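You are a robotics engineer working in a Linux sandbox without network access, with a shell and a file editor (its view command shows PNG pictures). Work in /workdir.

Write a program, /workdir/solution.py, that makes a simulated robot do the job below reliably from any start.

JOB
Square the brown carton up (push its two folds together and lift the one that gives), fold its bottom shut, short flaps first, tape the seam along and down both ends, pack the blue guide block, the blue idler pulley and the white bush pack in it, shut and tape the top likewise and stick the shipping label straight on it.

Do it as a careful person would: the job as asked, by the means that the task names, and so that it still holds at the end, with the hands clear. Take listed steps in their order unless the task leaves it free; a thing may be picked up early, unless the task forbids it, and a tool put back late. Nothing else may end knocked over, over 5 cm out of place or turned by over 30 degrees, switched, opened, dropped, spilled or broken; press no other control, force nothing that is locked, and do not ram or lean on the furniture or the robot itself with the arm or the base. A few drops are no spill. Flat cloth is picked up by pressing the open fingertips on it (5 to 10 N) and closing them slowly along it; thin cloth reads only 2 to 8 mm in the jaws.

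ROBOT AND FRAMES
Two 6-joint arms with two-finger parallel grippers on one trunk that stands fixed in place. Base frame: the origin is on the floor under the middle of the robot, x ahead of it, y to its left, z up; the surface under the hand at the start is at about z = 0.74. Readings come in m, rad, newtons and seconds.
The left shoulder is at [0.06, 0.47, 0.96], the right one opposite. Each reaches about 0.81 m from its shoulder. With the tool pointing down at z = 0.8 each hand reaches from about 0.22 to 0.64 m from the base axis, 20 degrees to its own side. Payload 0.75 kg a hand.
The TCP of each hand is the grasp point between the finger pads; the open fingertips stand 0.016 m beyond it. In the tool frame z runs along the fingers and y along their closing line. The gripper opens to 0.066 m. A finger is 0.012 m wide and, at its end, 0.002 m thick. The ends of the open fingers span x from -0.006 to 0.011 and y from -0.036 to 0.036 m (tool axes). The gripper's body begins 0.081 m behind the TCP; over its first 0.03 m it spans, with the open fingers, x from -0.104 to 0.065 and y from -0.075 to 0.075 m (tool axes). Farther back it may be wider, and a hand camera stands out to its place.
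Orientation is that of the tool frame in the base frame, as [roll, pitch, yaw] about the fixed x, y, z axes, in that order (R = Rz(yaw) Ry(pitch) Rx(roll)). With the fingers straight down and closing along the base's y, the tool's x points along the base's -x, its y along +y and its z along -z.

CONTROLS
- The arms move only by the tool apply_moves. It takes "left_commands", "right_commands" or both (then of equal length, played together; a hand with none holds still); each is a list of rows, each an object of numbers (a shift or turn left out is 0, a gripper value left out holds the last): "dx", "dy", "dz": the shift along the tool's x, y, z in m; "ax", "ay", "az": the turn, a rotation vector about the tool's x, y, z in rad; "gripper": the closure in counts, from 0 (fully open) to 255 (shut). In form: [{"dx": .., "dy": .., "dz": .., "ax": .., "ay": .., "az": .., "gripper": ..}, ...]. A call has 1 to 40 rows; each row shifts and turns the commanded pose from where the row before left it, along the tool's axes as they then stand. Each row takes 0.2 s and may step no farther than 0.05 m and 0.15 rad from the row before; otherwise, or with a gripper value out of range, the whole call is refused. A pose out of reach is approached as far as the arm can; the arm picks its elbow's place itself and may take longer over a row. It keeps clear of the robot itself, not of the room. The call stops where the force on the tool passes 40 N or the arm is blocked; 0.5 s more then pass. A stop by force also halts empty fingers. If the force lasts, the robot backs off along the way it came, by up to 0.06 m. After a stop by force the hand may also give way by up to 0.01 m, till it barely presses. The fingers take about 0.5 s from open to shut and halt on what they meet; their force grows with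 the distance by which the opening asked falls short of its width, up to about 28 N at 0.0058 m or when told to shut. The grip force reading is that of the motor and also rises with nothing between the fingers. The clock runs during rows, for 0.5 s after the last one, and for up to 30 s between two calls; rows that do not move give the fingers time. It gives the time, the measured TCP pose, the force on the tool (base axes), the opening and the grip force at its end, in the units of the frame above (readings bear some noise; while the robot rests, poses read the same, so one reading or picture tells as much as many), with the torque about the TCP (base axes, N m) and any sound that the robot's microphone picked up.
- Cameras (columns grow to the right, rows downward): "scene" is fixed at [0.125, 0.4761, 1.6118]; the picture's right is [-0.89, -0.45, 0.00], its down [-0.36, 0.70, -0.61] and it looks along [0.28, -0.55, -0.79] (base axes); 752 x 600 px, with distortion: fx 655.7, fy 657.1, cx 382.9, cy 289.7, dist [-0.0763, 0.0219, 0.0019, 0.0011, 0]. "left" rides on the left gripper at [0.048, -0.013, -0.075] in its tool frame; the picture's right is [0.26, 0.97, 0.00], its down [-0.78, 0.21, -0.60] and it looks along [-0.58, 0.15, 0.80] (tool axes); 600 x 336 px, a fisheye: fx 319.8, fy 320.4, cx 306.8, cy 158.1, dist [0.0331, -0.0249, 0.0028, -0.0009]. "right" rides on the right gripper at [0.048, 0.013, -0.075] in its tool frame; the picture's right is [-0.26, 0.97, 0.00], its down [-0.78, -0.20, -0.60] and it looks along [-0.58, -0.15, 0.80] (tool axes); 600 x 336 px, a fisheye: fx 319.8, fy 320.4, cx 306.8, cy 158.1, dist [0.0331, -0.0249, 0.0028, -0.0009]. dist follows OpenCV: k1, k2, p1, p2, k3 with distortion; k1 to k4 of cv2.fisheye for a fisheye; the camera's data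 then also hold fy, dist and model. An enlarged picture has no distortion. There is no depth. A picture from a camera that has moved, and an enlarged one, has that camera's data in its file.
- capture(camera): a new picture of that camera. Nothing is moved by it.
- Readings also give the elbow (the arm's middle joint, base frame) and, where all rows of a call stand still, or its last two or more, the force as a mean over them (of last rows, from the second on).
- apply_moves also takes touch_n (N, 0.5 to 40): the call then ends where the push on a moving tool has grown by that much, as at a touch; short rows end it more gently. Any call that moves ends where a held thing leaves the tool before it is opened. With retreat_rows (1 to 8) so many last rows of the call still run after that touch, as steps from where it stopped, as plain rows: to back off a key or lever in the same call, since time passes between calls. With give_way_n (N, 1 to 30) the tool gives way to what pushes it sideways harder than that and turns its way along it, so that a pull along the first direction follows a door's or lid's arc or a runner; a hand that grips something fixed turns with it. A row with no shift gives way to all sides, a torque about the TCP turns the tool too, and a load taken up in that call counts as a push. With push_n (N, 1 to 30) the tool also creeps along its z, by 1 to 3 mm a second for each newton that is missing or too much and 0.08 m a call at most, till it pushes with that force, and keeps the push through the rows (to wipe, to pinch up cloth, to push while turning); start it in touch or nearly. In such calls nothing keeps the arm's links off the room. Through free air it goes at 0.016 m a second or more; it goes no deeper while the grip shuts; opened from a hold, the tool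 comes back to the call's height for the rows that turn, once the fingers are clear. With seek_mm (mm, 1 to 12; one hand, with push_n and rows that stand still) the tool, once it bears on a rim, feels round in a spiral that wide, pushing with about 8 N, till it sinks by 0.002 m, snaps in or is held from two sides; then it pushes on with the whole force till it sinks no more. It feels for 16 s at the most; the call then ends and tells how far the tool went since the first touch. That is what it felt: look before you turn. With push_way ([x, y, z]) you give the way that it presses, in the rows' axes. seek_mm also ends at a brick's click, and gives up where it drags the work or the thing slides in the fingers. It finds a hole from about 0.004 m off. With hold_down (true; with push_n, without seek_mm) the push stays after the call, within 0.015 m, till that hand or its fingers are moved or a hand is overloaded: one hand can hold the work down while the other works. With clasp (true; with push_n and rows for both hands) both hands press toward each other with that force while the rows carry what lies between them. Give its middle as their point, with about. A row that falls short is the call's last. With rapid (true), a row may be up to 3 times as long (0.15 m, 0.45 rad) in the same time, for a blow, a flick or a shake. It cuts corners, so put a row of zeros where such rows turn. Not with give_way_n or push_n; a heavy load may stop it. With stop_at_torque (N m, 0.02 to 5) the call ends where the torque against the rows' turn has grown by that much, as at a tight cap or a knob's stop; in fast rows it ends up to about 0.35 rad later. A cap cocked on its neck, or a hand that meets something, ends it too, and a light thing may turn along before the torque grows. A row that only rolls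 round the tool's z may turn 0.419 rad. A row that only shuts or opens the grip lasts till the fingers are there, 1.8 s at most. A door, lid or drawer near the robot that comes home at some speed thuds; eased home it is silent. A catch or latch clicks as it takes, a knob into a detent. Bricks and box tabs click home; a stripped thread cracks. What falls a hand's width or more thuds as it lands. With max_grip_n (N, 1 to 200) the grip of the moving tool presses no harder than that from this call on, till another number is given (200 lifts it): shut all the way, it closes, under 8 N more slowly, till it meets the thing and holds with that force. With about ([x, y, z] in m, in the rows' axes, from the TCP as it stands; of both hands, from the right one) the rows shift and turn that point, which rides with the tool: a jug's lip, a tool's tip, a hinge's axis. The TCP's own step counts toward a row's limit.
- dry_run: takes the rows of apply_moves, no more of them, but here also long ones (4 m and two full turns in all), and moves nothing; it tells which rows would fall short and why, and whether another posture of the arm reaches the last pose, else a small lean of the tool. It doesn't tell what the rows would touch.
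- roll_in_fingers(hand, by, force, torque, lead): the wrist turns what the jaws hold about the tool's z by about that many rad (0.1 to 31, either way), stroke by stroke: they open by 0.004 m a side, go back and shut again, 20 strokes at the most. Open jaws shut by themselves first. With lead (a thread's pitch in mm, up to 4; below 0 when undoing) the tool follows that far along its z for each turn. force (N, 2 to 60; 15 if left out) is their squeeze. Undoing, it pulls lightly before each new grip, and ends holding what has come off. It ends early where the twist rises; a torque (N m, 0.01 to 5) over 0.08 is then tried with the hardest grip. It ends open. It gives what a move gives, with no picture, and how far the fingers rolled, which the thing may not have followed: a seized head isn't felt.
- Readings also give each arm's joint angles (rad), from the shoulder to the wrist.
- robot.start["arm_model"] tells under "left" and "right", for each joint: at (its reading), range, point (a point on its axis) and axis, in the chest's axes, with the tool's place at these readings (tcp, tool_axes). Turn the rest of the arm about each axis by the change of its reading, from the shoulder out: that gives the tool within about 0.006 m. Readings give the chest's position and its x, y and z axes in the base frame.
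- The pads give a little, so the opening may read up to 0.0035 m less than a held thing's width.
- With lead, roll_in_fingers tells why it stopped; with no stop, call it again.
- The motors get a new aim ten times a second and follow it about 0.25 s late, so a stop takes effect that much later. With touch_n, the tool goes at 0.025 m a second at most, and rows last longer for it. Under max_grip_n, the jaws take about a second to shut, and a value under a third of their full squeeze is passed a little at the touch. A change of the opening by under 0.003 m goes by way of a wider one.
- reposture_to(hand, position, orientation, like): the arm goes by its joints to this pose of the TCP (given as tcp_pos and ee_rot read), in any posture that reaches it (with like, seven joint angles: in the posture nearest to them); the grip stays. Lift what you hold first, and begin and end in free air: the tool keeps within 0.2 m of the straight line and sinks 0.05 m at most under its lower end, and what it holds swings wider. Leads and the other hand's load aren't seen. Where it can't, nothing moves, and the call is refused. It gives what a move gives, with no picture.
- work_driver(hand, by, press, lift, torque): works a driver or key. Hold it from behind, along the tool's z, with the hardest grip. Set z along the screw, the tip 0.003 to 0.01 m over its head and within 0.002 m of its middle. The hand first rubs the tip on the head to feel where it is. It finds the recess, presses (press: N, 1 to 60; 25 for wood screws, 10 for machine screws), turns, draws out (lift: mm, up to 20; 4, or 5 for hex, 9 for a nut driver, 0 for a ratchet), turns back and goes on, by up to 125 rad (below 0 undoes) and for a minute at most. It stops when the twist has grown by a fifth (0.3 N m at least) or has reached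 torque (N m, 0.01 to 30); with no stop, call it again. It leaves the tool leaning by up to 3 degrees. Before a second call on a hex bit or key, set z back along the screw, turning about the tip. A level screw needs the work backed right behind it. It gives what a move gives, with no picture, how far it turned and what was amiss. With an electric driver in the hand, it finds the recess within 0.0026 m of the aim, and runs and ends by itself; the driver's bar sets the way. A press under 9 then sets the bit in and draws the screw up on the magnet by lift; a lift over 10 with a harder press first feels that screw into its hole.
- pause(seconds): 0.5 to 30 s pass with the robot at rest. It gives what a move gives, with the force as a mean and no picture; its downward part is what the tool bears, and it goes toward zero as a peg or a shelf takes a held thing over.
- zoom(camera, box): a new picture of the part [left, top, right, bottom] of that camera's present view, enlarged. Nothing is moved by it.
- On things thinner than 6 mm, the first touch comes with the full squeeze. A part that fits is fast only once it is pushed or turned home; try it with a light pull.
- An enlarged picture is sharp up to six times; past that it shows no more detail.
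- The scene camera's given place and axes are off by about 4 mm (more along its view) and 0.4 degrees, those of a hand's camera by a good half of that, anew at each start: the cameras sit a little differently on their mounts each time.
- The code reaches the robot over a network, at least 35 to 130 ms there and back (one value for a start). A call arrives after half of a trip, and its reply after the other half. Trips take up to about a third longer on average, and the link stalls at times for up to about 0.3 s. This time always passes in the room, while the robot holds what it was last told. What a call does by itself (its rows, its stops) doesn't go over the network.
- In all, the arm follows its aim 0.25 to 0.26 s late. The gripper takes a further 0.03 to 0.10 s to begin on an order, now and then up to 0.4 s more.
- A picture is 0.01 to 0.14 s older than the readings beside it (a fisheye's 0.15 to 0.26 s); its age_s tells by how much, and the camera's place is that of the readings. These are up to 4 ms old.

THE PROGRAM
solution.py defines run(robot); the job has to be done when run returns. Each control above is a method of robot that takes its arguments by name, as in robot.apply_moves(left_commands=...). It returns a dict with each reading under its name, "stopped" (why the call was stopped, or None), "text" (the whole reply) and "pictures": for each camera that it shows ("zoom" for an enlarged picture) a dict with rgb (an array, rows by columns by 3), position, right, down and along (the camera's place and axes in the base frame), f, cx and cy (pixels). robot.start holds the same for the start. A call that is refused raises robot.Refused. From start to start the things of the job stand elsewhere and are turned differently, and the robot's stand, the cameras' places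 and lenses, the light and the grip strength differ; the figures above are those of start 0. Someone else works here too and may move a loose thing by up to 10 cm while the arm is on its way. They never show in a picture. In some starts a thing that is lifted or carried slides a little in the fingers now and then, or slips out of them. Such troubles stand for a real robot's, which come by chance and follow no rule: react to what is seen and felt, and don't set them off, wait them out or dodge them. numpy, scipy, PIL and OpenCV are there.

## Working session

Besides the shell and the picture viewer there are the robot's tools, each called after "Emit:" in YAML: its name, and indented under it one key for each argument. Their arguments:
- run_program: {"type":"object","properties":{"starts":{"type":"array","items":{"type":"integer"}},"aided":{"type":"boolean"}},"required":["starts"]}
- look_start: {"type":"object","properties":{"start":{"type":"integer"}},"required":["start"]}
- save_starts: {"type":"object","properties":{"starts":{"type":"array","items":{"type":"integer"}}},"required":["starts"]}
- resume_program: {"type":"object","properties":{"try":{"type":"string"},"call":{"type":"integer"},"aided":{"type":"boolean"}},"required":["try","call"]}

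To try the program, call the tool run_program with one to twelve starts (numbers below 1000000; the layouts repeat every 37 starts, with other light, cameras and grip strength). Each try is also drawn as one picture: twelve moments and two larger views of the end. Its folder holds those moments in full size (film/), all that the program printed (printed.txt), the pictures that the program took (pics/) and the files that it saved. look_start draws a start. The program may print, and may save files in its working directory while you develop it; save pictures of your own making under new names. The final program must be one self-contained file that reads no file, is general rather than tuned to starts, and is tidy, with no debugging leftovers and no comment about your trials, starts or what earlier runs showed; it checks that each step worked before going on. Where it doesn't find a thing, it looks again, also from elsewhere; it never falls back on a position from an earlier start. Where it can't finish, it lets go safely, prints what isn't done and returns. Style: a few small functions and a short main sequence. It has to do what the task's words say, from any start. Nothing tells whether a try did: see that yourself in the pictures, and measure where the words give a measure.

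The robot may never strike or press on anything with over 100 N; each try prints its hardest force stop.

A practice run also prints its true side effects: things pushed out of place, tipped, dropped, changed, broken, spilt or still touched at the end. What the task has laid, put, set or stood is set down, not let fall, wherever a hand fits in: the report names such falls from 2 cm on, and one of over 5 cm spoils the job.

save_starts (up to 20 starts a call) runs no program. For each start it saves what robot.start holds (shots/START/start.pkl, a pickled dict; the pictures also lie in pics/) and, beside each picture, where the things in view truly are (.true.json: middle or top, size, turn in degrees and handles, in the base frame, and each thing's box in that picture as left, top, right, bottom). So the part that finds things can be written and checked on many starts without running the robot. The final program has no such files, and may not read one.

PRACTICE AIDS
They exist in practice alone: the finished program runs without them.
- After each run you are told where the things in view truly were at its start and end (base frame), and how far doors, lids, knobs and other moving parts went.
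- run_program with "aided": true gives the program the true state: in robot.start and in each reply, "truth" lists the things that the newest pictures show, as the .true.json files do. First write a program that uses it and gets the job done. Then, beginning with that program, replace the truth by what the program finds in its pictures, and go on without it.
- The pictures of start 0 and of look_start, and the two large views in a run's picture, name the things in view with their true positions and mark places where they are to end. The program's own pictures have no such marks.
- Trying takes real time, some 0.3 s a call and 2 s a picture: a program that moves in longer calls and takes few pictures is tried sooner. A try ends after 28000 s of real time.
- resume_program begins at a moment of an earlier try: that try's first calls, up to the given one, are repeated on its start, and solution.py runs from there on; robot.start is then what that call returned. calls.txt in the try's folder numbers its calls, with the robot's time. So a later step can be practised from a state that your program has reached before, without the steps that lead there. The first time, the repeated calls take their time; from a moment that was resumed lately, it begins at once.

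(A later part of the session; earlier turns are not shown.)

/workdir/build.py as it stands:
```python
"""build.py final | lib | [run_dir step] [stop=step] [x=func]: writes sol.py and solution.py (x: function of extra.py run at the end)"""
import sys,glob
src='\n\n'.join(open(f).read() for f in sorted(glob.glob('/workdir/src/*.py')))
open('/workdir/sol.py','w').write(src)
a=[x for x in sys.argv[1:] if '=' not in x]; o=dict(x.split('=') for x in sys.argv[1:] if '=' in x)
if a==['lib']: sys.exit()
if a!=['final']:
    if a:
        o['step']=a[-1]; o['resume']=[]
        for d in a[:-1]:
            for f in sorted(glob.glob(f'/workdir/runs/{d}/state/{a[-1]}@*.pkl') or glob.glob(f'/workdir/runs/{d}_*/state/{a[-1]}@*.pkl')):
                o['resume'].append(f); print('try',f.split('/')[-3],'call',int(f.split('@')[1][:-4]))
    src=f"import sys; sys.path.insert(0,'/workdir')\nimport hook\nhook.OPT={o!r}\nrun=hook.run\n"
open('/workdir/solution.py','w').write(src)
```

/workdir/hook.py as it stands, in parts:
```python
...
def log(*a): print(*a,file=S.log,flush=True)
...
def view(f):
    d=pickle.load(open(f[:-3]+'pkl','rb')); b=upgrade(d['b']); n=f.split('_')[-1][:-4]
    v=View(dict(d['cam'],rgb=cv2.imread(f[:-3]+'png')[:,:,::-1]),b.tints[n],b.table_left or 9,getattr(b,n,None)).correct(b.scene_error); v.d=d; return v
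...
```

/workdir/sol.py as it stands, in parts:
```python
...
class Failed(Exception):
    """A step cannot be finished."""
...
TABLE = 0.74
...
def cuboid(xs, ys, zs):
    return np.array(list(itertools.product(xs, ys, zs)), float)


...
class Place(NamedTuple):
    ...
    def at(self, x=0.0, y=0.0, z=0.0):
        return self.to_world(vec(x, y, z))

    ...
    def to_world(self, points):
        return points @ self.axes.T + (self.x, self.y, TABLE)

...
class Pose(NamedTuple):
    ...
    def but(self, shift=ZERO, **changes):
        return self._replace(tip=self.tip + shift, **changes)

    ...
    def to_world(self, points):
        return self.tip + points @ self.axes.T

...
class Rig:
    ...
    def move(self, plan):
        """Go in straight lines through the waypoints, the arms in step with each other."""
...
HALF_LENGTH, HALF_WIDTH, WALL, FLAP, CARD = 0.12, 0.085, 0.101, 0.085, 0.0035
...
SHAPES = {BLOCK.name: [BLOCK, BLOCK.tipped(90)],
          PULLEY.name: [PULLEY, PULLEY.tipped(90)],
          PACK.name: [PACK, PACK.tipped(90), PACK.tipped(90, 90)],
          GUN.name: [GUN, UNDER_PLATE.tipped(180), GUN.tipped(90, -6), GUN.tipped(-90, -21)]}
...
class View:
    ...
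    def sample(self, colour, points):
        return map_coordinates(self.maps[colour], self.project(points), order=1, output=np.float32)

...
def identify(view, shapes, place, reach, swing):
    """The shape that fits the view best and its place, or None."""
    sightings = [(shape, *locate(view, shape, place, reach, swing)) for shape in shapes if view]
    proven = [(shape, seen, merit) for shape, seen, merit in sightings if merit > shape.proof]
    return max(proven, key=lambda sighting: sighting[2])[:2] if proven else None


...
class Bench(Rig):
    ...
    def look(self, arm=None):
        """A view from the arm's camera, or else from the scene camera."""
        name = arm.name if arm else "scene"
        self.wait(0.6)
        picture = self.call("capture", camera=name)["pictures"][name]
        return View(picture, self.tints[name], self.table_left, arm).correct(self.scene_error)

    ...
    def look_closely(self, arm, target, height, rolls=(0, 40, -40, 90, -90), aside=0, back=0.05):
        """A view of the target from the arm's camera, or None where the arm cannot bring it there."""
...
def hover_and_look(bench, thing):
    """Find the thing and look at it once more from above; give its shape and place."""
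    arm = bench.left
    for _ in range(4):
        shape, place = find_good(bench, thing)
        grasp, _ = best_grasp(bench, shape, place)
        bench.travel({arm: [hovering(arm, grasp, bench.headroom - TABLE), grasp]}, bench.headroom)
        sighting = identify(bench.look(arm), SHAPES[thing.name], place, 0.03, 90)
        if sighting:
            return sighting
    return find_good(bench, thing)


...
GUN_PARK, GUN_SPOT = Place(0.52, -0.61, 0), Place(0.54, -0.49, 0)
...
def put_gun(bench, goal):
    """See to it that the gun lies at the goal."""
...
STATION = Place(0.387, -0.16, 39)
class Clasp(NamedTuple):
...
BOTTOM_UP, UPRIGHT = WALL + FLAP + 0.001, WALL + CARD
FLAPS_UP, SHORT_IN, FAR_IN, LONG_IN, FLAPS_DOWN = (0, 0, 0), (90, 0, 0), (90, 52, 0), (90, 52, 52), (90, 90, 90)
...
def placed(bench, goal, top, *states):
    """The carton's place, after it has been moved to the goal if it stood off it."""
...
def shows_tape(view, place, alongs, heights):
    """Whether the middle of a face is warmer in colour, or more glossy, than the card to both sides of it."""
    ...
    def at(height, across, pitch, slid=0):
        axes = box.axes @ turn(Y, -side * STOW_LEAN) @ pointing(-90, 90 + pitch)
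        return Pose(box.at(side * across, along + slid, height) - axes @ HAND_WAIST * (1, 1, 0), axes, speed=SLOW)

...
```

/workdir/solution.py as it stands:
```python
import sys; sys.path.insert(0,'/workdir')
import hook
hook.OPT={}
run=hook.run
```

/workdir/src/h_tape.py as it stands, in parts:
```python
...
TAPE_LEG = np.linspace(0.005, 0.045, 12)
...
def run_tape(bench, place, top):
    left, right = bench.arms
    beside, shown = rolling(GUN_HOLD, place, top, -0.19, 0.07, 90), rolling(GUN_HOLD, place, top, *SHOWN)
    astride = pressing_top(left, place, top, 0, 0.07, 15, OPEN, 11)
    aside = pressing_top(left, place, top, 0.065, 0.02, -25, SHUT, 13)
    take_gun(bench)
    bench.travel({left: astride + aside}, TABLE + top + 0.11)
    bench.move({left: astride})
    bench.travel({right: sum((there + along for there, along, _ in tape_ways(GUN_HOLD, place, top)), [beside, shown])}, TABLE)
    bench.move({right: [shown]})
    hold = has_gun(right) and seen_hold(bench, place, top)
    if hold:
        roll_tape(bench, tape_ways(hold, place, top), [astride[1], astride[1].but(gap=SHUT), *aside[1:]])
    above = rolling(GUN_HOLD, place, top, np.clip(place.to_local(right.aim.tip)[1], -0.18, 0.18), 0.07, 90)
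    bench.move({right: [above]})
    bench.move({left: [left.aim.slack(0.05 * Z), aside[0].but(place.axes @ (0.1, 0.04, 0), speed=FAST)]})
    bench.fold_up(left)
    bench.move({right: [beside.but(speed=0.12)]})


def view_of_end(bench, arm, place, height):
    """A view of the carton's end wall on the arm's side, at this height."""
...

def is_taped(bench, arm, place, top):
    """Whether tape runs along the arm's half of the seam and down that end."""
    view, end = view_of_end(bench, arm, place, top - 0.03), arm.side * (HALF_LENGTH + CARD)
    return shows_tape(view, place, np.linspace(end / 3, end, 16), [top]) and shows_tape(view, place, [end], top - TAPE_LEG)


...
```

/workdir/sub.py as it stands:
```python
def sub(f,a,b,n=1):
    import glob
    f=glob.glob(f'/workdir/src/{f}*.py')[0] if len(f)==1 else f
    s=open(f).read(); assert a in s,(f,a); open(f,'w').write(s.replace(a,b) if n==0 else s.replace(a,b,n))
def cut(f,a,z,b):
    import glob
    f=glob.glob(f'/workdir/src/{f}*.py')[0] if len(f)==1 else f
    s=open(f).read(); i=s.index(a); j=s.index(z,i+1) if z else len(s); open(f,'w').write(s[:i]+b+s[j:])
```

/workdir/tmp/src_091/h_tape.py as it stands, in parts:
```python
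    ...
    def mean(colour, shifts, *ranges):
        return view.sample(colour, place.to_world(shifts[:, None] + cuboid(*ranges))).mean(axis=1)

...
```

```bash
cd /workdir; cat src/f_erect.py; grep -n -B6 -A6 '  ! ' runs/125_start135/log.txt | grep -v 'see \| pic ' | cut -c1-250 | head -70
```

```text
# ------------------------------------------------------------------ squaring the carton up

LINED_UP = Place(0.37, -0.235, 0)


def sliding(arm, start, goal, spot):
    """Waypoints that press steep fingertips on a spot of the flat carton and take it to the goal; or None."""
    tips = [start.towards(goal, min(1, 1.6 * share))._replace(yaw=start.towards(goal, share).yaw).at(*spot, 0.011 - 0.002 * arm.side)
            for share in np.linspace(0, 1, 9)]
    tips.append(tips[-1] + 0.012 * unit(tips[-1] - tips[0]))
    for dip, swing in itertools.product((75, 85, 65, 55), (0, 25)):
        way = [Pose(tip, arm.radial(tip, dip, swing), SHUT, -8 * Z, speed=SLOW) for tip in tips]
        way = [way[0].slack(0.06 * Z), way[0].slack(0.02 * Z), way[0].but(push=-3 * Z, speed=CREEP), *way, way[-1].slack(0.06 * Z)]
        if arm.reaches(*way):
            return way
    return None


def slide_flat(bench, start, goal):
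    """Slide the flat carton under both hands, or under the right one alone where the left does not reach."""
    spots = [vec(0.11 * cos(angle), 0.17 * sin(angle)) for angle in vec(95, 115, 75, 135, 55) - start.towards(goal, 0.5).yaw]
    plans = [{arm: sliding(arm, start, goal, share * spot) for arm, share in zip(bench.arms, (1, -0.5))} for spot in spots]
    for plan in *plans, {bench.right: sliding(bench.right, start, goal, (0, 0))}:
        if all(plan.values()):
            bench.travel(plan, TABLE + 0.18)
            bench.move({arm: way[1:3] for arm, way in plan.items()})
            for arm in plan:
                arm.aim = plan[arm][3]
                bench.bear(arm, -Z)
            return bench.move({arm: way[3:] for arm, way in plan.items()})
    raise Failed("the flat carton is out of reach")


def line_up(bench):
    """Bring the flat carton square in front of the robot, with both folds in reach."""
    for _ in range(7):
        place = find_flat(bench, 0.25)
        if place.is_near(LINED_UP, 0.018, 6):
            return place
        slide_flat(bench, place, LINED_UP)
        bench.places[FLAT.name] = LINED_UP
    raise Failed("the flat carton cannot be lined up")


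def on_fold(place, angle, ahead=0, down=0, speed=SLOW):
    """The right hand with its upper fingertip in the fold, when the carton is opened by this angle."""
    axes = place.axes @ turn(X, np.interp(angle, (60, 135), (40, -5))) @ pointing(0, 90)
    fold = place.at(0, -SLOT - 2 * HALF_WIDTH * cos(angle), CARD + 2 * HALF_WIDTH * sin(angle))
    return Pose(fold - 0.0075 * axes[:, 1], axes, 0.011, place.axes @ (0, ahead, -down), speed=speed)


def at_fold(place, ahead=0, speed=SLOW):
    """The left hand with its fingertips on the table against the left fold."""
    axes = place.axes @ turn(X, -41) @ pointing(180, 90)
    return Pose(place.at(0, FOLD + 0.002, 0.001), axes, SHUT, place.axes @ (0, -ahead, -2), speed=speed)


def raise_fold(bench, place, ease):
    """Push the folds together, the right hand eased off the table, and lift its fold till the walls stand; say whether it gave."""
    left, right = bench.arms
    ends = {left: at_fold(place, 15, CREEP), right: on_fold(place, 2, 15, 2, CREEP).but(ease * Z)}
    ways = {}
    for arm, end in ends.items():
        beside = end.but(place.axes @ (0, min(0, 0.022 * arm.side), 0), push=-2 * Z)
        ways[arm] = [overhead(arm, beside, 0.1), beside.slack(0.02 * Z, speed=FAST), beside, end.but(push=-2 * Z), end]
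    bench.travel({left: ways[left], right: [*ways[right], on_fold(place, 90), on_fold(place, 136)]}, TABLE + 0.15)
    gave = bench.move(ways) and abs(norm(left.pose.tip - right.pose.tip) - 2 * FOLD - 0.005) < 0.013
    for stages in ((14, 13, 1), (25, 8, 2), (37, 6, 2), (50, 5, 2)), ((63, 5, 3), (76, 4, 5), (90, 3, 8)):
        plan = {left: [at_fold(place, ahead) for _, ahead, _ in stages], right: [on_fold(place, *stage) for stage in stages]}
        gave = gave and bench.move(plan) and norm(left.pose.tip - right.pose.tip) < 2 * FOLD - 0.01
    if not gave:
        bench.move({arm: way[1::-1] for arm, way in ways.items()})
    return gave


def bend_beyond_square(bench, place):
    """Slide the carton clear of the label and fold it over so far that it springs back square."""
    left, right, eased, place = *bench.arms, on_fold(place, 90, 3, 4), place.shifted(0, -0.05)
    bench.move({left: [left.aim.slack(0.02 * Z), at_fold(place, 4).but(0.02 * Z)],
                right: [eased, on_fold(place, 90, 2, 4), on_fold(place, 92, 3, 14)]})
    bench.bear(right, -Z)
    bench.move({left: [left.aim.slack(place.axes @ away, speed=FAST) for away in ((0, 0.05, 0.03), (0, 0.2, 0.15))]})
    bench.move({right: [on_fold(place, *stage) for stage in ((102, 1, 11), (114, 0, 8), (126, 0, 6), (134, 0, 5))]})
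    bench.wait(5)
    bench.move({right: [*(on_fold(place, angle) for angle in (124, 112, 100)), on_fold(place, 90).but(0.06 * Z)]})
    bench.places[FLAT.name] = place


def find_tube(bench):
    """Where the lying carton is, and by what angle it is open."""
    def sighting(angle):
        seen, merit = locate(scene, lying_tube(angle), place, 0.15, 20)
        return merit + sum(locate(view, lying_tube(angle), seen, 0, 0)[1] for view in closer if view), seen, angle

    place = bench.places[FLAT.name]
    bench.stand_clear(place.to_world(lying_tube(90).corners))
    scene, closer = bench.look(), [bench.look_closely(bench.left, place.at(0, HALF_WIDTH, HALF_WIDTH), 0.22, back=0.33)]
    _, bench.places[FLAT.name], angle = max(map(sighting, (2, 20, 40, 60, 75, 83, 90, 97, 105)))
    return bench.places[FLAT.name], angle


def square_up(bench):
    for ease in 0, 0.0015, 0.003, -0.0015:
        place = line_up(bench).shifted(0, 0.01)
        if raise_fold(bench, place, ease):
            bend_beyond_square(bench, place)
        place, angle = find_tube(bench)
        if angle > 70:
            return
        if angle > 10:
            slide_flat(bench, place, LINED_UP)
    raise Failed("the carton does not open")


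# ------------------------------------------------------------------ carrying the carton

STATION = Place(0.387, -0.16, 39)


class Clasp(NamedTuple):
    """Both hands on the end walls: the open left one rolls the carton, the shut right one is its pivot."""
    place: Place
    height: float
    roll: float = 60
    lean: float = 40
    heading: float = 80

    def towards(self, goal, share):
        return Clasp(self.place.towards(goal.place, share), *((1 - share) * vec(*self[1:]) + share * vec(*goal[1:])))

    def hands(self, squeeze=0, raised=0.0, apart=0.0, speed=SLOW):
        along, axes = self.place.axes @ Y, self.place.axes @ turn(Y, self.roll) @ pointing(-90, self.lean)
        middle, half = self.place.at(z=self.height + raised), (HALF_LENGTH + 0.006 + apart) * along
        return (Pose(middle + half, axes, 0.06, -squeeze * along, speed=speed),
                Pose(middle - half, pointing(self.heading + self.place.yaw / 2, 30), SHUT, squeeze * along, speed=speed))


def carry(bench, start, goal, squeeze=14):
    """Clasp the carton, lift it as high as its roll needs and set it down again; say whether it was held."""
    def plan(*stages):
        return dict(zip(bench.arms, zip(*stages)))

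    def held(*stages):
        bench.move(plan(*stages))
        return norm(bench.left.pose.tip - bench.right.pose.tip) > 2 * HALF_LENGTH

    level = 0.19 if start.roll != goal.roll else start.height + 0.012
    way = [start.towards(goal, share)._replace(height=level).hands(squeeze, speed=0.1) for share in np.linspace(0, 1, 9)]
    there = [start.hands(0, 0.13, 0.05), start.hands(0, 0.015, 0.025, FAST), start.hands(), start.hands(squeeze)]
    bench.travel(plan(*there, *way, goal.hands()), max(HIGH, bench.headroom))
    end = goal if held(*there) else start
    carried = end is goal and held(*way) and held(goal.hands(squeeze, -0.005))
    bench.move(plan(end.hands(), end.hands(), end.hands(0, 0.015, 0.025), end.hands(0, 0.15, 0.05, FAST)))
    bench.places[FLAT.name] = end.place
    return carried


def shift(bench, start, goal, height):
    """Carry the standing carton from one place to another, in a clasp that both arms reach."""
    def reached(first, last):
        stages = first.hands(0, 0.15, 0.05), first.hands(0, 0.015, 0.025), first.hands(), last.hands(), last.hands(0, 0.15, 0.05)
        return all(arm.reaches(*way) for arm, way in zip(bench.arms, zip(*stages)))

    options = [(Clasp(start, height, *left, heading), Clasp(goal, height, *left, heading))
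               for left in ((60, 40), (70, 50), (60, 60), (0, 60)) for heading in (80, 60)]
    carry(bench, *next((option for option in options if reached(*option)), options[0]))


def stand_on_end(bench):
    tube = bench.places[FLAT.name]
    for _ in range(3):
        if carry(bench, Clasp(tube.shifted(0, HALF_WIDTH), HALF_WIDTH, -90, 2 - tube.yaw), Clasp(STATION, FLAT_SIDE, 0, 35), 9):
            return
        tube, _ = find_tube(bench)
    raise Failed("the carton cannot be stood on end")
114-[119] 218s raise_fold<square_up | l 577,195,1070 e 203,213,229 f -2,1,0 o0 | r 379,-456,843 e 2,2,-1 f -0,-0,2 o11 || C 373,-236,747 y0 up-0 p-0 w2
115-    FLIP left reposture<<genexpr>
116-[121] 223s raise_fold<square_up | l 373,-20,844 e -1,-1,3 f -2,2,1 o0 || C 373,-236,747 y0 up-0 p0 w2
117:  ! call 122 raise_fold<square_up stopped in row 13 (right hand): the force on the tool passed its limit at 40 N {}
118-[122] 226s raise_fold<square_up | l 371,-21,741 e 0,0,0 f 0,-1,-0 o0 | r 381,-451,746 e 0,0,0 f -0,0,-1 o11 || C 374,-229,747 y0 up0 p0 w2
119-[123] 227s raise_fold<square_up | l 375,-18,841 e 2,0,0 f 0,-2,-2 o0 | r 378,-460,848 e 1,-1,3 f -0,1,-1 o11 || C 374,-229,747 y0 up0 p0 w2
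120-[124] 231s stand_clear<find_tube | l 524,92,1127 e 210,-286,77 f 3,-2,-0 o66 | r 266,-645,1050 e -0,-1,0 f -2,2,-2 o66 || C 373,-229,747 y0 up0 p0 w2
121-    FLIP left reposture<<genexpr>
122-[126] 237s stand_clear<find_tube | l 313,377,1053 e -1,-1,3 f 2,-2,1 o66 || C? 373,-229,747 y0 up0 p0 w2
--
239-[214] 482s run_tape<tape_seam | l 346,-105,934 e -1,-1,1 f -4,4,22 o65 | r 451,-637,802 e -2,0,-3 f 2,-1,-7 o22 <gun 15,-18,33 -52,-0,-31 t1> || C 389,-162,876 y40 up-90 p0 w88 bb90 fb90 ft2 lb90 rb96
240-[216] 492s run_tape<tape_seam | l 345,-105,935 e -2,-1,2 f -4,4,21 o65 | r 556,-316,1153 e 2,-0,-17 f 1,1,-6 o22 ROLLER 25,-189,46 sl91 hand91 F 1,-0,-6 t84 || C 389,-162,876 y40 up-90 p0 w88 bb90 fb90 ft2 lb90 rb96
241-[217] 494s run_tape<tape_seam | l 345,-105,935 e -2,-1,2 f -2,4,22 o65 | r 530,-285,1136 e 2,-0,-5 f 6,2,-2 o22 ROLLER 27,-136,32 sl95 hand95 F 5,-2,-2 t85 || C 389,-162,876 y40 up-90 p0 w88 bb90 fb90 ft2 lb90 rb96
243-[220] 501s follows<roll_tape | l 345,-105,935 e -2,-1,2 f -4,7,23 o65 | r 598,-386,935 e 0,-5,-14 f 13,-9,-5 o22 ROLLER 4,-136,-65 sl147 hand149 F 4,-16,-5 t84 || C 388,-163,876 y40 up-90 p0 w88 bb90 fb90 ft2 lb90 rb96
244-[221] 502s bear<roll_tape | l 345,-105,935 e -2,-1,2 f -3,4,21 o65 | r 598,-378,940 e -0,2,-8 f -3,-3,-3 o23 ROLLER 4,-137,-71 sl144 hand149 F -5,-0,-3 t81 || C 388,-163,876 y40 up-90 p0 w88 bb90 fb90 ft2 lb91 rb96
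245:  ! call 222 follows<roll_tape  {'heard': 'rip'}
246-[222] 504s follows<roll_tape | l 345,-106,935 e -2,-2,2 f -2,4,21 o65 | r 597,-367,1021 e 1,11,-13 f 2,0,-7 o22 ROLLER 9,-121,19 sl147 hand147 F 1,-1,-7 t83 || C 388,-163,876 y40 up-90 p0 w88 bb90 fb90 ft2 lb91 rb96
247:  ! call 223 follows<roll_tape  {'heard': 'rip'}
248-[223] 508s follows<roll_tape | l 345,-106,935 e -2,-2,2 f -1,2,21 o65 | r 505,-271,1103 e -0,-1,-5 f 4,-0,8 o24 ROLLER 5,-75,10 sl106 hand98 F 3,-2,8 t82 || C 388,-163,876 y40 up-90 p0 w88 bb90 fb90 ft2 lb91 rb96
249-[224] 508s bear<roll_tape | l 345,-106,935 e -2,-2,2 f -2,2,20 o65 | r 506,-272,1100 e 1,-2,-8 f 3,-1,8 o24 ROLLER 4,-71,10 sl108 hand98 F 2,-2,8 t82 || C 388,-163,876 y40 up-90 p0 w88 bb90 fb90 ft2 lb91 rb96
250:  ! call 225 follows<roll_tape  {'heard': 'rip'}
251-[225] 510s follows<roll_tape | l 345,-106,935 e -2,-2,2 f -2,3,20 o65 | r 450,-204,1113 e 3,-4,-2 f 2,0,11 o24 ROLLER 4,-10,11 sl98 hand89 F 2,-1,11 t81 || C 388,-163,876 y40 up-90 p0 w88 bb90 fb90 ft2 lb91 rb96
252-[226] 517s roll_tape<run_tape | l 430,-103,936 e 0,-2,3 f 3,-2,21 o0 | r 449,-204,1113 e 2,-3,-3 f 2,0,9 o24 ROLLER 5,-11,10 sl98 hand89 F 2,-1,9 t81 || C 389,-162,876 y40 up-90 p0 w88 bb90 fb90 lb91 rb96
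253-[227] 518s bear<roll_tape | l 430,-103,935 e -0,-2,2 f 2,-2,23 o0 | r 448,-205,1114 e 1,-4,-2 f -1,-3,2 o24 ROLLER 5,-12,10 sl98 hand88 F -3,-2,2 t82 || C 389,-162,876 y40 up-90 p0 w88 bb90 fb90 lb91 rb96
254:  ! call 228 follows<roll_tape  {'heard': 'rip, rip, snap'}
255-[228] 521s follows<roll_tape | l 430,-103,935 e 0,-2,2 f 1,-1,22 o0 | r 320,-53,1103 e -6,3,-15 f -2,-4,0 o22 ROLLER -12,134,-14 sl82 hand80 F -4,-1,0 t76 || C 388,-163,876 y40 up-90 p0 w88 bb90 fb90 lb91 rb96
256:  ! call 229 follows<roll_tape  {'heard': 'rip'}
257-[229] 526s follows<roll_tape | l 430,-103,936 e 0,-2,3 f 1,-1,22 o0 | r 249,46,1009 e 11,-3,-7 f -2,8,-4 o24 ROLLER 7,133,-63 sl39 hand31 F 3,7,-4 t77 || C 389,-163,876 y40 up-90 p0 w88 bb90 fb90 lb91 rb96
258-[230] 526s bear<roll_tape | l 430,-103,936 e 0,-2,3 f 2,-2,21 o0 | r 249,40,1005 e 12,-9,-11 f -2,13,-4 o24 ROLLER 9,134,-72 sl41 hand31 F 6,11,-4 t77 || C 389,-163,876 y40 up-90 p0 w88 bb90 fb90 lb91 rb96
259:  ! call 231 follows<roll_tape  {'heard': 'snap'}
260-[231] 531s follows<roll_tape | l 430,-103,936 e 0,-2,3 f 1,-1,21 o0 | r 260,25,1097 e 6,-4,-8 f 1,7,-1 o22 ROLLER 6,228,-19 sl79 hand79 F 5,4,-1 t81 || C 389,-163,876 y40 up-90 p0 w88 bb90 fb90 lb91 rb96
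261-[232] 533s run_tape<tape_seam | l 430,-103,936 e 0,-2,3 f 0,-1,22 o0 | r 323,-37,1163 e 7,-5,-7 f 3,5,-2 o22 ROLLER 24,175,53 sl91 hand90 F 5,2,-2 t84 || C 389,-162,876 y40 up-90 p0 w88 bb90 fb90 lb91 rb96
262:  ! call 233 run_tape<tape_seam stopped in row 7 (left hand): the arm was blocked {}
263-[234] 536s ran_on<run_tape | r 313,-31,1176 e -3,1,6 f -2,-4,-9 o22 ROLLER 33,186,66 sl91 hand90 F -4,-2,-9 t88 || C 389,-162,876 y40 up-90 p0 w88 bb90 fb90 lb91 rb96
264-[234] 536s run_tape<tape_seam | l 458,-42,923 e -1,-1,0 f -2,2,-1 o0 | r 313,-31,1176 e -3,1,6 f -2,-4,-9 o22 ROLLER 33,186,66 sl91 hand90 F -4,-2,-9 t88 || C 389,-162,876 y40 up-90 p0 w88 bb90 fb90 lb91 rb96
265-[235] 541s fold_up<run_tape | l 328,470,1051 e -2,0,1 f 3,1,1 o66 | r 314,-30,1176 e -2,1,6 f -1,-3,-7 o22 ROLLER 35,187,67 sl91 hand90 F -3,-1,-7 t88 || C 389,-162,876 y40 up-90 p0 w88 bb90 fb90 lb91 rb96
266-[236] 545s run_tape<tape_seam | r 555,-319,1171 e 1,-3,1 f -4,1,-8 o22 ROLLER 34,-189,62 sl91 hand90 F -3,3,-8 t88 || C 389,-162,876 y40 up-90 p-0 w88 bb90 fb90 lb91 rb96
267-[238] 555s lay_gun<put_gun | r 454,-628,859 e 4,9,-6 f 1,-1,-1 o22 <gun -2,-17,41 -37,1,-46 t25> || C 389,-162,876 y40 up-90 p-0 w88 ft2 rb96
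268:  ! call 239 lay_gun<put_gun stopped in row 12 (right hand): the force on the tool passed its limit at 42 N {}
269-[239] 558s lay_gun<put_gun | r 479,-639,782 e 0,0,0 f -0,-0,1 o22 <gun 14,-18,36 -47,0,-36 t0> || C 389,-162,876 y40 up-90 p-0 w88 ft2 rb96
270-[240] 560s lay_gun<put_gun | r 475,-639,781 e 25,-2,28 f 10,-0,23 o22 <gun 15,-18,35 -47,-1,-35 t0> || C 389,-162,876 y40 up-90 p-0 w88 ft2 rb96
271-[241] 563s lay_gun<put_gun | r 449,-638,867 e -1,-1,2 f -1,1,-2 o50 || C 389,-162,876 y40 up-90 p-0 w88 ft2 rb96
272-[242] 568s look_closely<close_by | r 429,-566,984 e -2,-2,3 f -4,2,-1 o66 || C 389,-162,876 y40 up-90 p-0 w88 bb90 fb90 ft2 rb96
--
300-[271] 635s run_tape<tape_seam | l 350,-102,934 e 1,2,1 f -4,5,20 o66 | r 456,-637,803 e 2,-1,-2 f 1,-2,-9 o22 <gun 40,-17,13 -23,0,-56 t5> || C 391,-168,876 y40 up-90 p0 w88 bb90 fb90 ft2 lb91 rb96
301-[273] 645s run_tape<tape_seam | l 350,-102,934 e 1,2,1 f -2,6,20 o66 | r 553,-318,1157 e 2,0,-13 f 1,-1,-7 o22 ROLLER -1,-184,48 sl91 hand91 F 0,-1,-7 t87 || C 391,-168,876 y39 up-90 p0 w88 bb90 fb90 ft2 lb91 rb96
302-[274] 646s run_tape<tape_seam | l 350,-102,934 e 1,2,1 f -3,6,20 o66 | r 528,-287,1136 e 2,0,-5 f 6,2,-1 o22 ROLLER 2,-132,30 sl94 hand95 F 6,-2,-1 t88 || C 391,-168,876 y39 up-90 p0 w88 bb90 fb90 ft2 lb91 rb96
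304-[277] 654s follows<roll_tape | l 350,-102,934 e 1,2,1 f -4,7,22 o66 | r 605,-387,942 e 1,-5,-10 f 12,-10,-5 o22 ROLLER 2,-137,-57 sl147 hand148 F 3,-16,-5 t89 || C 391,-168,876 y39 up-90 p0 w88 bb90 fb90 ft2 lb91 rb96
305-[278] 654s bear<roll_tape | l 350,-102,934 e 1,2,1 f -3,5,21 o66 | r 606,-385,945 e 2,-4,-6 f -3,-4,-3 o22 ROLLER 3,-136,-55 sl147 hand148 F -4,-1,-3 t89 || C 391,-168,876 y39 up-90 p0 w88 bb90 fb90 ft2 lb91 rb96
306:  ! call 279 follows<roll_tape  {'heard': 'rip'}
307-[279] 656s follows<roll_tape | l 350,-102,934 e 1,2,1 f -2,4,20 o66 | r 603,-365,1026 e 1,13,-10 f 2,-0,-6 o22 ROLLER 8,-122,20 sl145 hand147 F 1,-2,-6 t88 || C 391,-168,876 y39 up-90 p0 w88 bb90 fb90 ft2 lb91 rb96
308:  ! call 280 follows<roll_tape  {'heard': 'rip'}
309-[280] 660s follows<roll_tape | l 350,-102,934 e 1,1,1 f -2,2,20 o66 | r 513,-267,1115 e 2,-1,2 f 4,0,9 o22 ROLLER 4,-93,12 sl99 hand98 F 3,-2,9 t89 || C 391,-168,876 y39 up-90 p0 w88 bb90 fb90 ft2 lb91 rb96
310-[281] 661s bear<roll_tape | l 350,-102,934 e 1,1,1 f -2,3,20 o66 | r 512,-267,1115 e 1,-0,2 f -1,-0,4 o22 ROLLER 3,-93,12 sl99 hand97 F -1,0,4 t89 || C 391,-169,876 y39 up-90 p0 w88 bb90 fb90 ft2 lb91 rb96
311:  ! call 282 follows<roll_tape  {'heard': 'rip'}
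312-[282] 663s follows<roll_tape | l 350,-102,934 e 1,1,1 f -2,6,20 o66 | r 456,-199,1124 e 2,-4,3 f 2,0,9 o22 ROLLER 3,-36,12 sl88 hand87 F 2,-1,9 t89 || C 391,-169,876 y39 up-90 p0 w88 bb90 fb90 ft2 lb91 rb96
313-[283] 670s roll_tape<run_tape | l 435,-101,935 e 5,1,2 f 3,-3,22 o0 | r 455,-199,1123 e 1,-3,3 f 3,0,8 o22 ROLLER 3,-36,12 sl88 hand87 F 2,-2,8 t89 || C 391,-168,876 y40 up-90 p0 w88 bb90 fb90 ft2 lb91 rb96
314-[284] 670s bear<roll_tape | l 435,-100,934 e 4,1,1 f 2,-2,23 o0 | r 455,-199,1123 e 1,-3,3 f 2,0,6 o22 ROLLER 3,-36,12 sl88 hand87 F 2,-1,6 t89 || C 391,-168,876 y40 up-90 p0 w88 bb90 fb90 ft2 lb91 rb96
315:  ! call 285 follows<roll_tape  {'heard': 'rip, rip, rip'}
316-[285] 674s follows<roll_tape | l 435,-101,935 e 5,1,2 f 1,-1,24 o0 | r 341,-52,1124 e 6,-3,2 f 0,-4,10 o22 ROLLER 10,113,12 sl77 hand77 F -2,-3,10 t89 || C 391,-168,876 y40 up-90 p0 w88 bb90 fb90 ft2 lb91 rb96
317:  ! call 286 follows<roll_tape  {'heard': 'rip'}
318-[286] 678s follows<roll_tape | l 435,-100,935 e 4,1,2 f 1,-0,22 o0 | r 248,60,1002 e 2,-2,-17 f -3,12,-4 o22 ROLLER -2,137,-54 sl33 hand31 F 5,12,-4 t87 || C 391,-168,876 y40 up-90 p0 w88 bb90 fb90 ft2 lb91 rb96
319-[287] 679s bear<roll_tape | l 435,-100,935 e 4,1,2 f 2,-1,22 o0 | r 248,58,1005 e 2,-3,-14 f -4,12,-4 o22 ROLLER -1,136,-54 sl34 hand31 F 5,12,-4 t87 || C 391,-168,876 y40 up-90 p0 w88 bb90 fb90 ft2 lb91 rb96
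320:  ! call 288 follows<roll_tape  {'heard': 'snap'}
321-[288] 684s follows<roll_tape | l 435,-100,934 e 4,1,1 f 0,-1,23 o0 | r 267,41,1101 e 4,2,-8 f 1,7,-2 o22 ROLLER 6,251,-12 sl82 hand80 F 5,5,-2 t88 || C 391,-168,876 y40 up-90 p0 w88 bb90 fb90 ft2 lb91 rb96
322-[289] 686s run_tape<tape_seam | l 435,-100,934 e 4,1,1 f 1,-1,21 o0 | r 320,-27,1160 e 2,3,-10 f 1,1,-6 o22 ROLLER 2,193,50 sl92 hand89 F 1,0,-6 t87 || C 391,-168,876 y40 up-90 p0 w88 bb90 fb90 ft2 lb91 rb96
323-[290] 688s run_tape<tape_seam | l 486,-4,1013 e 3,3,-10 f 4,-4,0 o0 | r 320,-27,1161 e 2,3,-9 f 0,2,-5 o22 ROLLER 2,193,52 sl92 hand89 F 2,1,-5 t87 || C 391,-168,876 y40 up-90 p0 w88 bb90 fb90 lb91 rb96
324-[291] 692s fold_up<run_tape | l 329,475,1050 e -1,5,-0 f 3,-0,2 o66 | r 320,-28,1163 e 2,3,-7 f 1,2,-5 o22 ROLLER 4,194,54 sl92 hand89 F 2,1,-5 t88 || C 391,-168,876 y40 up-90 p0 w88 bb90 fb90 ft2 lb91 rb96
325-[292] 696s run_tape<tape_seam | r 552,-320,1170 e 2,-2,-0 f -5,-1,-7 o22 ROLLER -0,-178,62 sl93 hand90 F -4,3,-7 t88 || C 391,-168,876 y40 up-90 p-0 w88 bb90 fb90 lb91 rb96
326-[294] 706s lay_gun<put_gun | r 449,-634,858 e -1,3,-7 f 2,-1,-2 o22 <gun 42,-16,14 -22,-0,-55 t6> || C 391,-168,876 y40 up-90 p-0 w88 ft2 rb96
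```

```bash
cd /workdir; cat tmp/legs.py; cat src/j_label.py | head -30
```

```text
"""leg lengths (mm) in every end picture: L/R per taping"""
import sys,glob; sys.path.insert(0,'/workdir')
from hook import *
def leg(f,top):
    v=view(f); p=v.d['b'].places['carton']; side=v.arm.side; zs=np.arange(.012,.075,.001)
    w=v.sample('warm',p.to_world(cuboid((-.012,0,.012,-.05,.05,.055),[side*(HALF_LENGTH+CARD)],top-zs))).reshape(2,3,-1).mean(1); e=w[0]-w[1]
    lo=np.where(e<max(.04,.5*np.median(e[:15])))[0]
    return int(zs[lo[0]]*1000) if len(lo) else 99
for lg in sorted(sum((glob.glob(f'runs/{a}*/log.txt') for a in sys.argv[1:]),[])):
    d=lg[:-8]; step=0; o=''
    for l in open(lg):
        if l.startswith('====='):
            step=int(l.split()[1])
            if step in (7,14): o+=' |'
        elif ' pic ' in l and 'view_of_end<is_taped' in l:
            n=l.split()[2]; o+=f" {n[0]}{leg(f'{d}/my/{int(l[1:l.index(chr(93))]):03d}_{n}.pkl',BOTTOM_UP if step==7 or os.environ.get(chr(66)) else UPRIGHT)}"
    print(d[5:],o)
# ------------------------------------------------------------------ the label

LABEL_PINCH, LABEL_OFFSET = -0.047, 0.04
STUCK_LABEL = LABEL._replace(solids=[LABEL.corners + (UPRIGHT - LABEL_HEIGHT) * Z])
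PEELING = ((0.1, 0.05, 20, 0.03), (0.015, 0.035, 20, 0.03), (0.003, 0, 20, 0.03), *[(0.003, 0, 20, SHUT)] * 3,
           (0.023, 0.005, 20, SHUT), (0.063, 0.01, 20, SHUT), (0.11, 0.01, 20, SHUT))
LAYING = ((0.13, -0.012, 20, SHUT), (0.08, -0.012, 20, SHUT), (0.05, -0.012, 20, SHUT), (0.03, -0.005, 22, SHUT),
          (0.009, 0, 27, SHUT), (0.013, 0, 27, 0.012), (0.013, 0.04, 27, 0.012), (0.12, 0.06, 27, 0.012))


def pinching(place, level, stages, swing, roll):
    """A hand with one finger over and one under the near end of a label that lies at the place and level."""
    return [Pose(place.at(LABEL_PINCH - back, -swing / 2200, level + up),
                 place.axes @ turn(Y, dip + swing ** 2 / 200) @ pointing(swing, 0, roll),
                 gap, speed=CREEP if up < 0.07 else SLOW) for up, back, dip, gap in stages]


def label_target(arm, box):
    return box.shifted(LABEL_OFFSET, 0)._replace(yaw=box.yaw - 90 * arm.side)


def label_ways(bench, feeder):
    """The carton's place, an arm, and its ways that peel the label off and lay it on in one and the same grip."""
    for goal in STATION, STATION.shifted(-0.04, 0):
        box = placed(bench, goal, UPRIGHT, FLAPS_DOWN)
        for arm, swing, roll in itertools.product(bench.arms, (0, -10, 10, -20, 20, -30, 30), (90, -90)):
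            peeling = pinching(feeder, LABEL_HEIGHT, PEELING, swing, roll)
            laying = pinching(label_target(arm, box), UPRIGHT, LAYING, swing, roll)
            room = clearance(peeling[1].to_world(HAND_BODY), [box.to_world(bench.carton.corners)])
            if room > 0.012 and arm.reaches(*peeling) and arm.reaches(*laying):
```

```bash
cd /workdir; cat > tmp/e.py <<'E'
from sub import *
sub('d','''        sighting = identify(bench.look(arm), SHAPES[thing.name], place, 0.03, 90)
''','''        sighting = sight(bench.look(arm)) or sight(bench.look_closely(arm, place.at(), bench.headroom - TABLE + 0.13))
''')
sub('d','''give its shape and place."""
    arm = bench.left
''','''give its shape and place."""
    def sight(view):
        return identify(view, SHAPES[thing.name], place, 0.03, 90)

    arm = bench.left
''')
E
python3 - < tmp/e.py; python3 build.py
cat > tmp/legs2.py <<'E'
import sys,glob; sys.path.insert(0,'/workdir')
from hook import *
from multiprocessing import Pool
def leg(a):
    f,top=a
    v=view(f); p=v.d['b'].places['carton']; side=v.arm.side; zs=np.arange(.012,.075,.001); end=side*(HALF_LENGTH+CARD)
    w=v.sample('warm',p.to_world(cuboid((-.012,0,.012,-.05,.05,.055),[end],top-zs))).reshape(2,3,-1).mean(1); e=w[0]-w[1]
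    lo=np.where(e<max(.04,.5*np.median(e[:15])))[0]
    L=int(zs[lo[0]]*1000) if len(lo) else 99
    old=shows_tape(v,p,np.linspace(end / 3, end, 16), [top]) and shows_tape(v,p,[end],top-np.linspace(.005,.045,12))
    return f,L,old,[int(shows_tape(v,p,[end],top-np.linspace(d-.01,d,6))) for d in (.05,.048,.045,.04,.035)]
J=[]
for lg in sorted(sum((glob.glob(f'runs/{a}*/log.txt') for a in sys.argv[1:]),[])):
    d=lg[:-8]; step=0
    for l in open(lg):
        if l.startswith('====='): step=int(l.split()[1])
        elif ' pic ' in l and 'view_of_end<is_taped' in l:
            J.append((f'{d}/my/{int(l[1:l.index(chr(93))]):03d}_{l.split()[2]}.pkl',BOTTOM_UP if step==7 else UPRIGHT))
with Pool(4) as P: R=P.map(leg,J)
print(len(R),sum(r[2] for r in R))
for r in R:
    if r[2] and (not all(r[3]) or r[1]<50): print(r)
E
python3 tmp/legs2.py 107 109 110 113 114
```

```text
236 206
('runs/110_start51/my/288_right.pkl', 48, np.True_, [1, 1, 1, 1, 1])
('runs/110_start61/my/242_right.pkl', 45, np.True_, [0, 1, 1, 1, 1])
('runs/114_start132/my/272_left.pkl', 36, np.True_, [0, 0, 0, 1, 1])
('runs/114_start132/my/467_left.pkl', 40, np.True_, [0, 0, 0, 1, 1])
('runs/114_start134/my/250_left.pkl', 39, np.True_, [0, 0, 0, 1, 1])
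('runs/114_start135/my/479_left.pkl', 40, np.True_, [1, 1, 1, 1, 1])
```

```bash
cd /workdir; diff -r src tmp/src_110 | head -120; ls runs | tail -3
```

```text
diff -r src/c_bench.py tmp/src_110/c_bench.py
35,37c35,37
<         scene = robot.start["pictures"]["scene"]
<         self.tints = {camera: table_tint(scene) for camera in ("scene", "left", "right")}
<         self.scene_eye, self.scene_error = np.array(scene["position"]), np.zeros(6)
---
>         pictures = robot.start["pictures"]
>         self.tints = {name: table_tint(picture) for name, picture in pictures.items()}
>         self.scene_eye, self.scene_error = np.array(pictures["scene"]["position"]), np.zeros(6)
186,188c186,187
<     warm, yellow = (np.concatenate([view.sample(tone, bare) for view in views]) for tone in ("warm", "yellow"))
<     in_view = warm != 0
<     plain = in_view & (np.abs(warm - np.percentile(warm[in_view], 80)) < 0.25)
---
>     warm, yellow, shown = (np.concatenate([view.sample(key, bare) for view in views]) for key in ("warm", "yellow", "shown"))
>     plain = (shown > 0.9) & (np.abs(warm) < 0.25)
diff -r src/d_goods.py tmp/src_110/d_goods.py
86,91d85
< def leans(arm, pose, most):
<     """Turns that lean the tool farther and farther away from the shoulder."""
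<     across = turn(Z, bearing(pose.tip - arm.shoulder)) @ Y
<     return [turn(across, -lean) for lean in range(0, most + 1, 4)]
< 
< 
93,94c87,89
<     """The poses, leant as far as the arm's reach demands."""
<     options = ([pose.but(axes=lean @ pose.axes) for pose in poses] for lean in leans(arm, poses[0], most))
---
>     """The poses, leant away from the shoulder as far as the arm's reach demands."""
>     across = turn(Z, bearing(poses[0].tip - arm.shoulder)) @ Y
>     options = ([pose.but(axes=turn(across, -lean) @ pose.axes) for pose in poses] for lean in range(0, most + 1, 4))
102,108d96
< def hovering(arm, grasp, height):
<     """A pose much like the grasp, but higher, in which the hand's camera sees the spot of the grasp."""
<     options = (Pose(grasp.tip + 0.05 * axes[:, 0], axes, OPEN).backed(-height / axes[2, 2])
<                for axes in leans(arm, grasp, 40) @ grasp.axes)
<     return next((pose for pose in options if arm.reaches(pose, grasp)), overhead(arm, grasp, height))
< 
< 
115,117d102
<     def sight(view):
<         return identify(view, SHAPES[thing.name], place, 0.03, 90)
< 
122,123c107,109
<         bench.travel({arm: [hovering(arm, grasp, bench.headroom - TABLE), grasp]}, bench.headroom)
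<         sighting = sight(bench.look(arm)) or sight(bench.look_closely(arm, place.at(), bench.headroom - TABLE + 0.13))
---
>         hover = grasp.but(0.05 * grasp.axes[:, 0] + (bench.headroom - TABLE) * Z, gap=OPEN)
>         bench.travel({arm: [*within_reach(arm, [hover], grasp), grasp]}, bench.headroom)
>         sighting = identify(bench.look(arm), SHAPES[thing.name], place, 0.03, 90)
133,139d118
< def first_lift(bench, thing, place):
<     """The shift that takes the thing off the table and, where it lies by the feeder, out from under the label."""
<     feeder = bench.places[LABEL.name]
<     room = gap_between(place.to_world(thing.corners), feeder.to_world(FEEDER))
<     return 0.033 * Z + np.clip(0.035 - room, 0, 0.025) * unit(place.at() - feeder.at())
< 
< 
153c132
<             shut, out = grasp.but(gap=SHUT), first_lift(bench, shape, place)
---
>             shut, out = grasp.but(gap=SHUT), 0.033 * Z + 0.025 * unit(place.at() - bench.places[LABEL.name].at())
diff -r src/e_gun.py tmp/src_110/e_gun.py
130,132c130
<         lowered = down.but(gap=SHUT, speed=CREEP)
<         if not bench.move({arm: [above.but(-0.09 * Z), lowered]}) and has_gun(arm):
<             bench.move({arm: [lowered.but(0.008 * Z)]})
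---
>         bench.move({arm: [above.but(-0.09 * Z), down.but(gap=SHUT, speed=CREEP)]})
125_start144
125_start145
125_start39
```

```bash
cd /workdir; cat > tmp/e.py <<'E'
from sub import *
cut('h','def is_taped',None,'''def is_taped(bench, arm, place, top, leg):
    """Whether tape runs along the arm's half of the seam and this far down that end."""
    view, end = view_of_end(bench, arm, place, top - 0.03), arm.side * (HALF_LENGTH + CARD)
    stretches = (np.linspace(end / 3, end, 16), [top]), ([end], top - TAPE_LEG), ([end], top - leg + np.linspace(0, 0.01, 6))
    return all(shows_tape(view, place, *stretch) for stretch in stretches)


def tape_seam(bench, top):
    place = placed(bench, STATION, top, LONG_IN)
    for leg in 0.045, 0.045, 0.04, 0.04, 0.035, 0.035:
        run_tape(bench, place, top)
        put_gun(bench, GUN_PARK)
        place = placed(bench, STATION, top, FLAPS_DOWN)
        if all(is_taped(bench, arm, place, top, leg) for arm in bench.arms):
            return
    raise Failed("the tape does not stick")
''')
sub('h','''    bench.move({right: [above]})
''','''    bench.move({right: [above.but(place.axes @ (-0.02, 0, 0))]})
''')
E
grep -c 'top, leg' src/h_tape.py || python3 - < tmp/e.py; python3 build.py; time python3 offline.py 2 0 2 9 21 2>&1 | cut -c1-250 | tail -30
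```

```text
0
near -5mm press_label<stick_label 0 2 9 21
near 15mm press_label<stick_label 0 2 9 21
near 15mm fold_up<stick_label 0 2 21
near 20mm fold_up<stick_label 9
done
real	0m43.645s
user	1m21.800s
sys	0m0.370s
```

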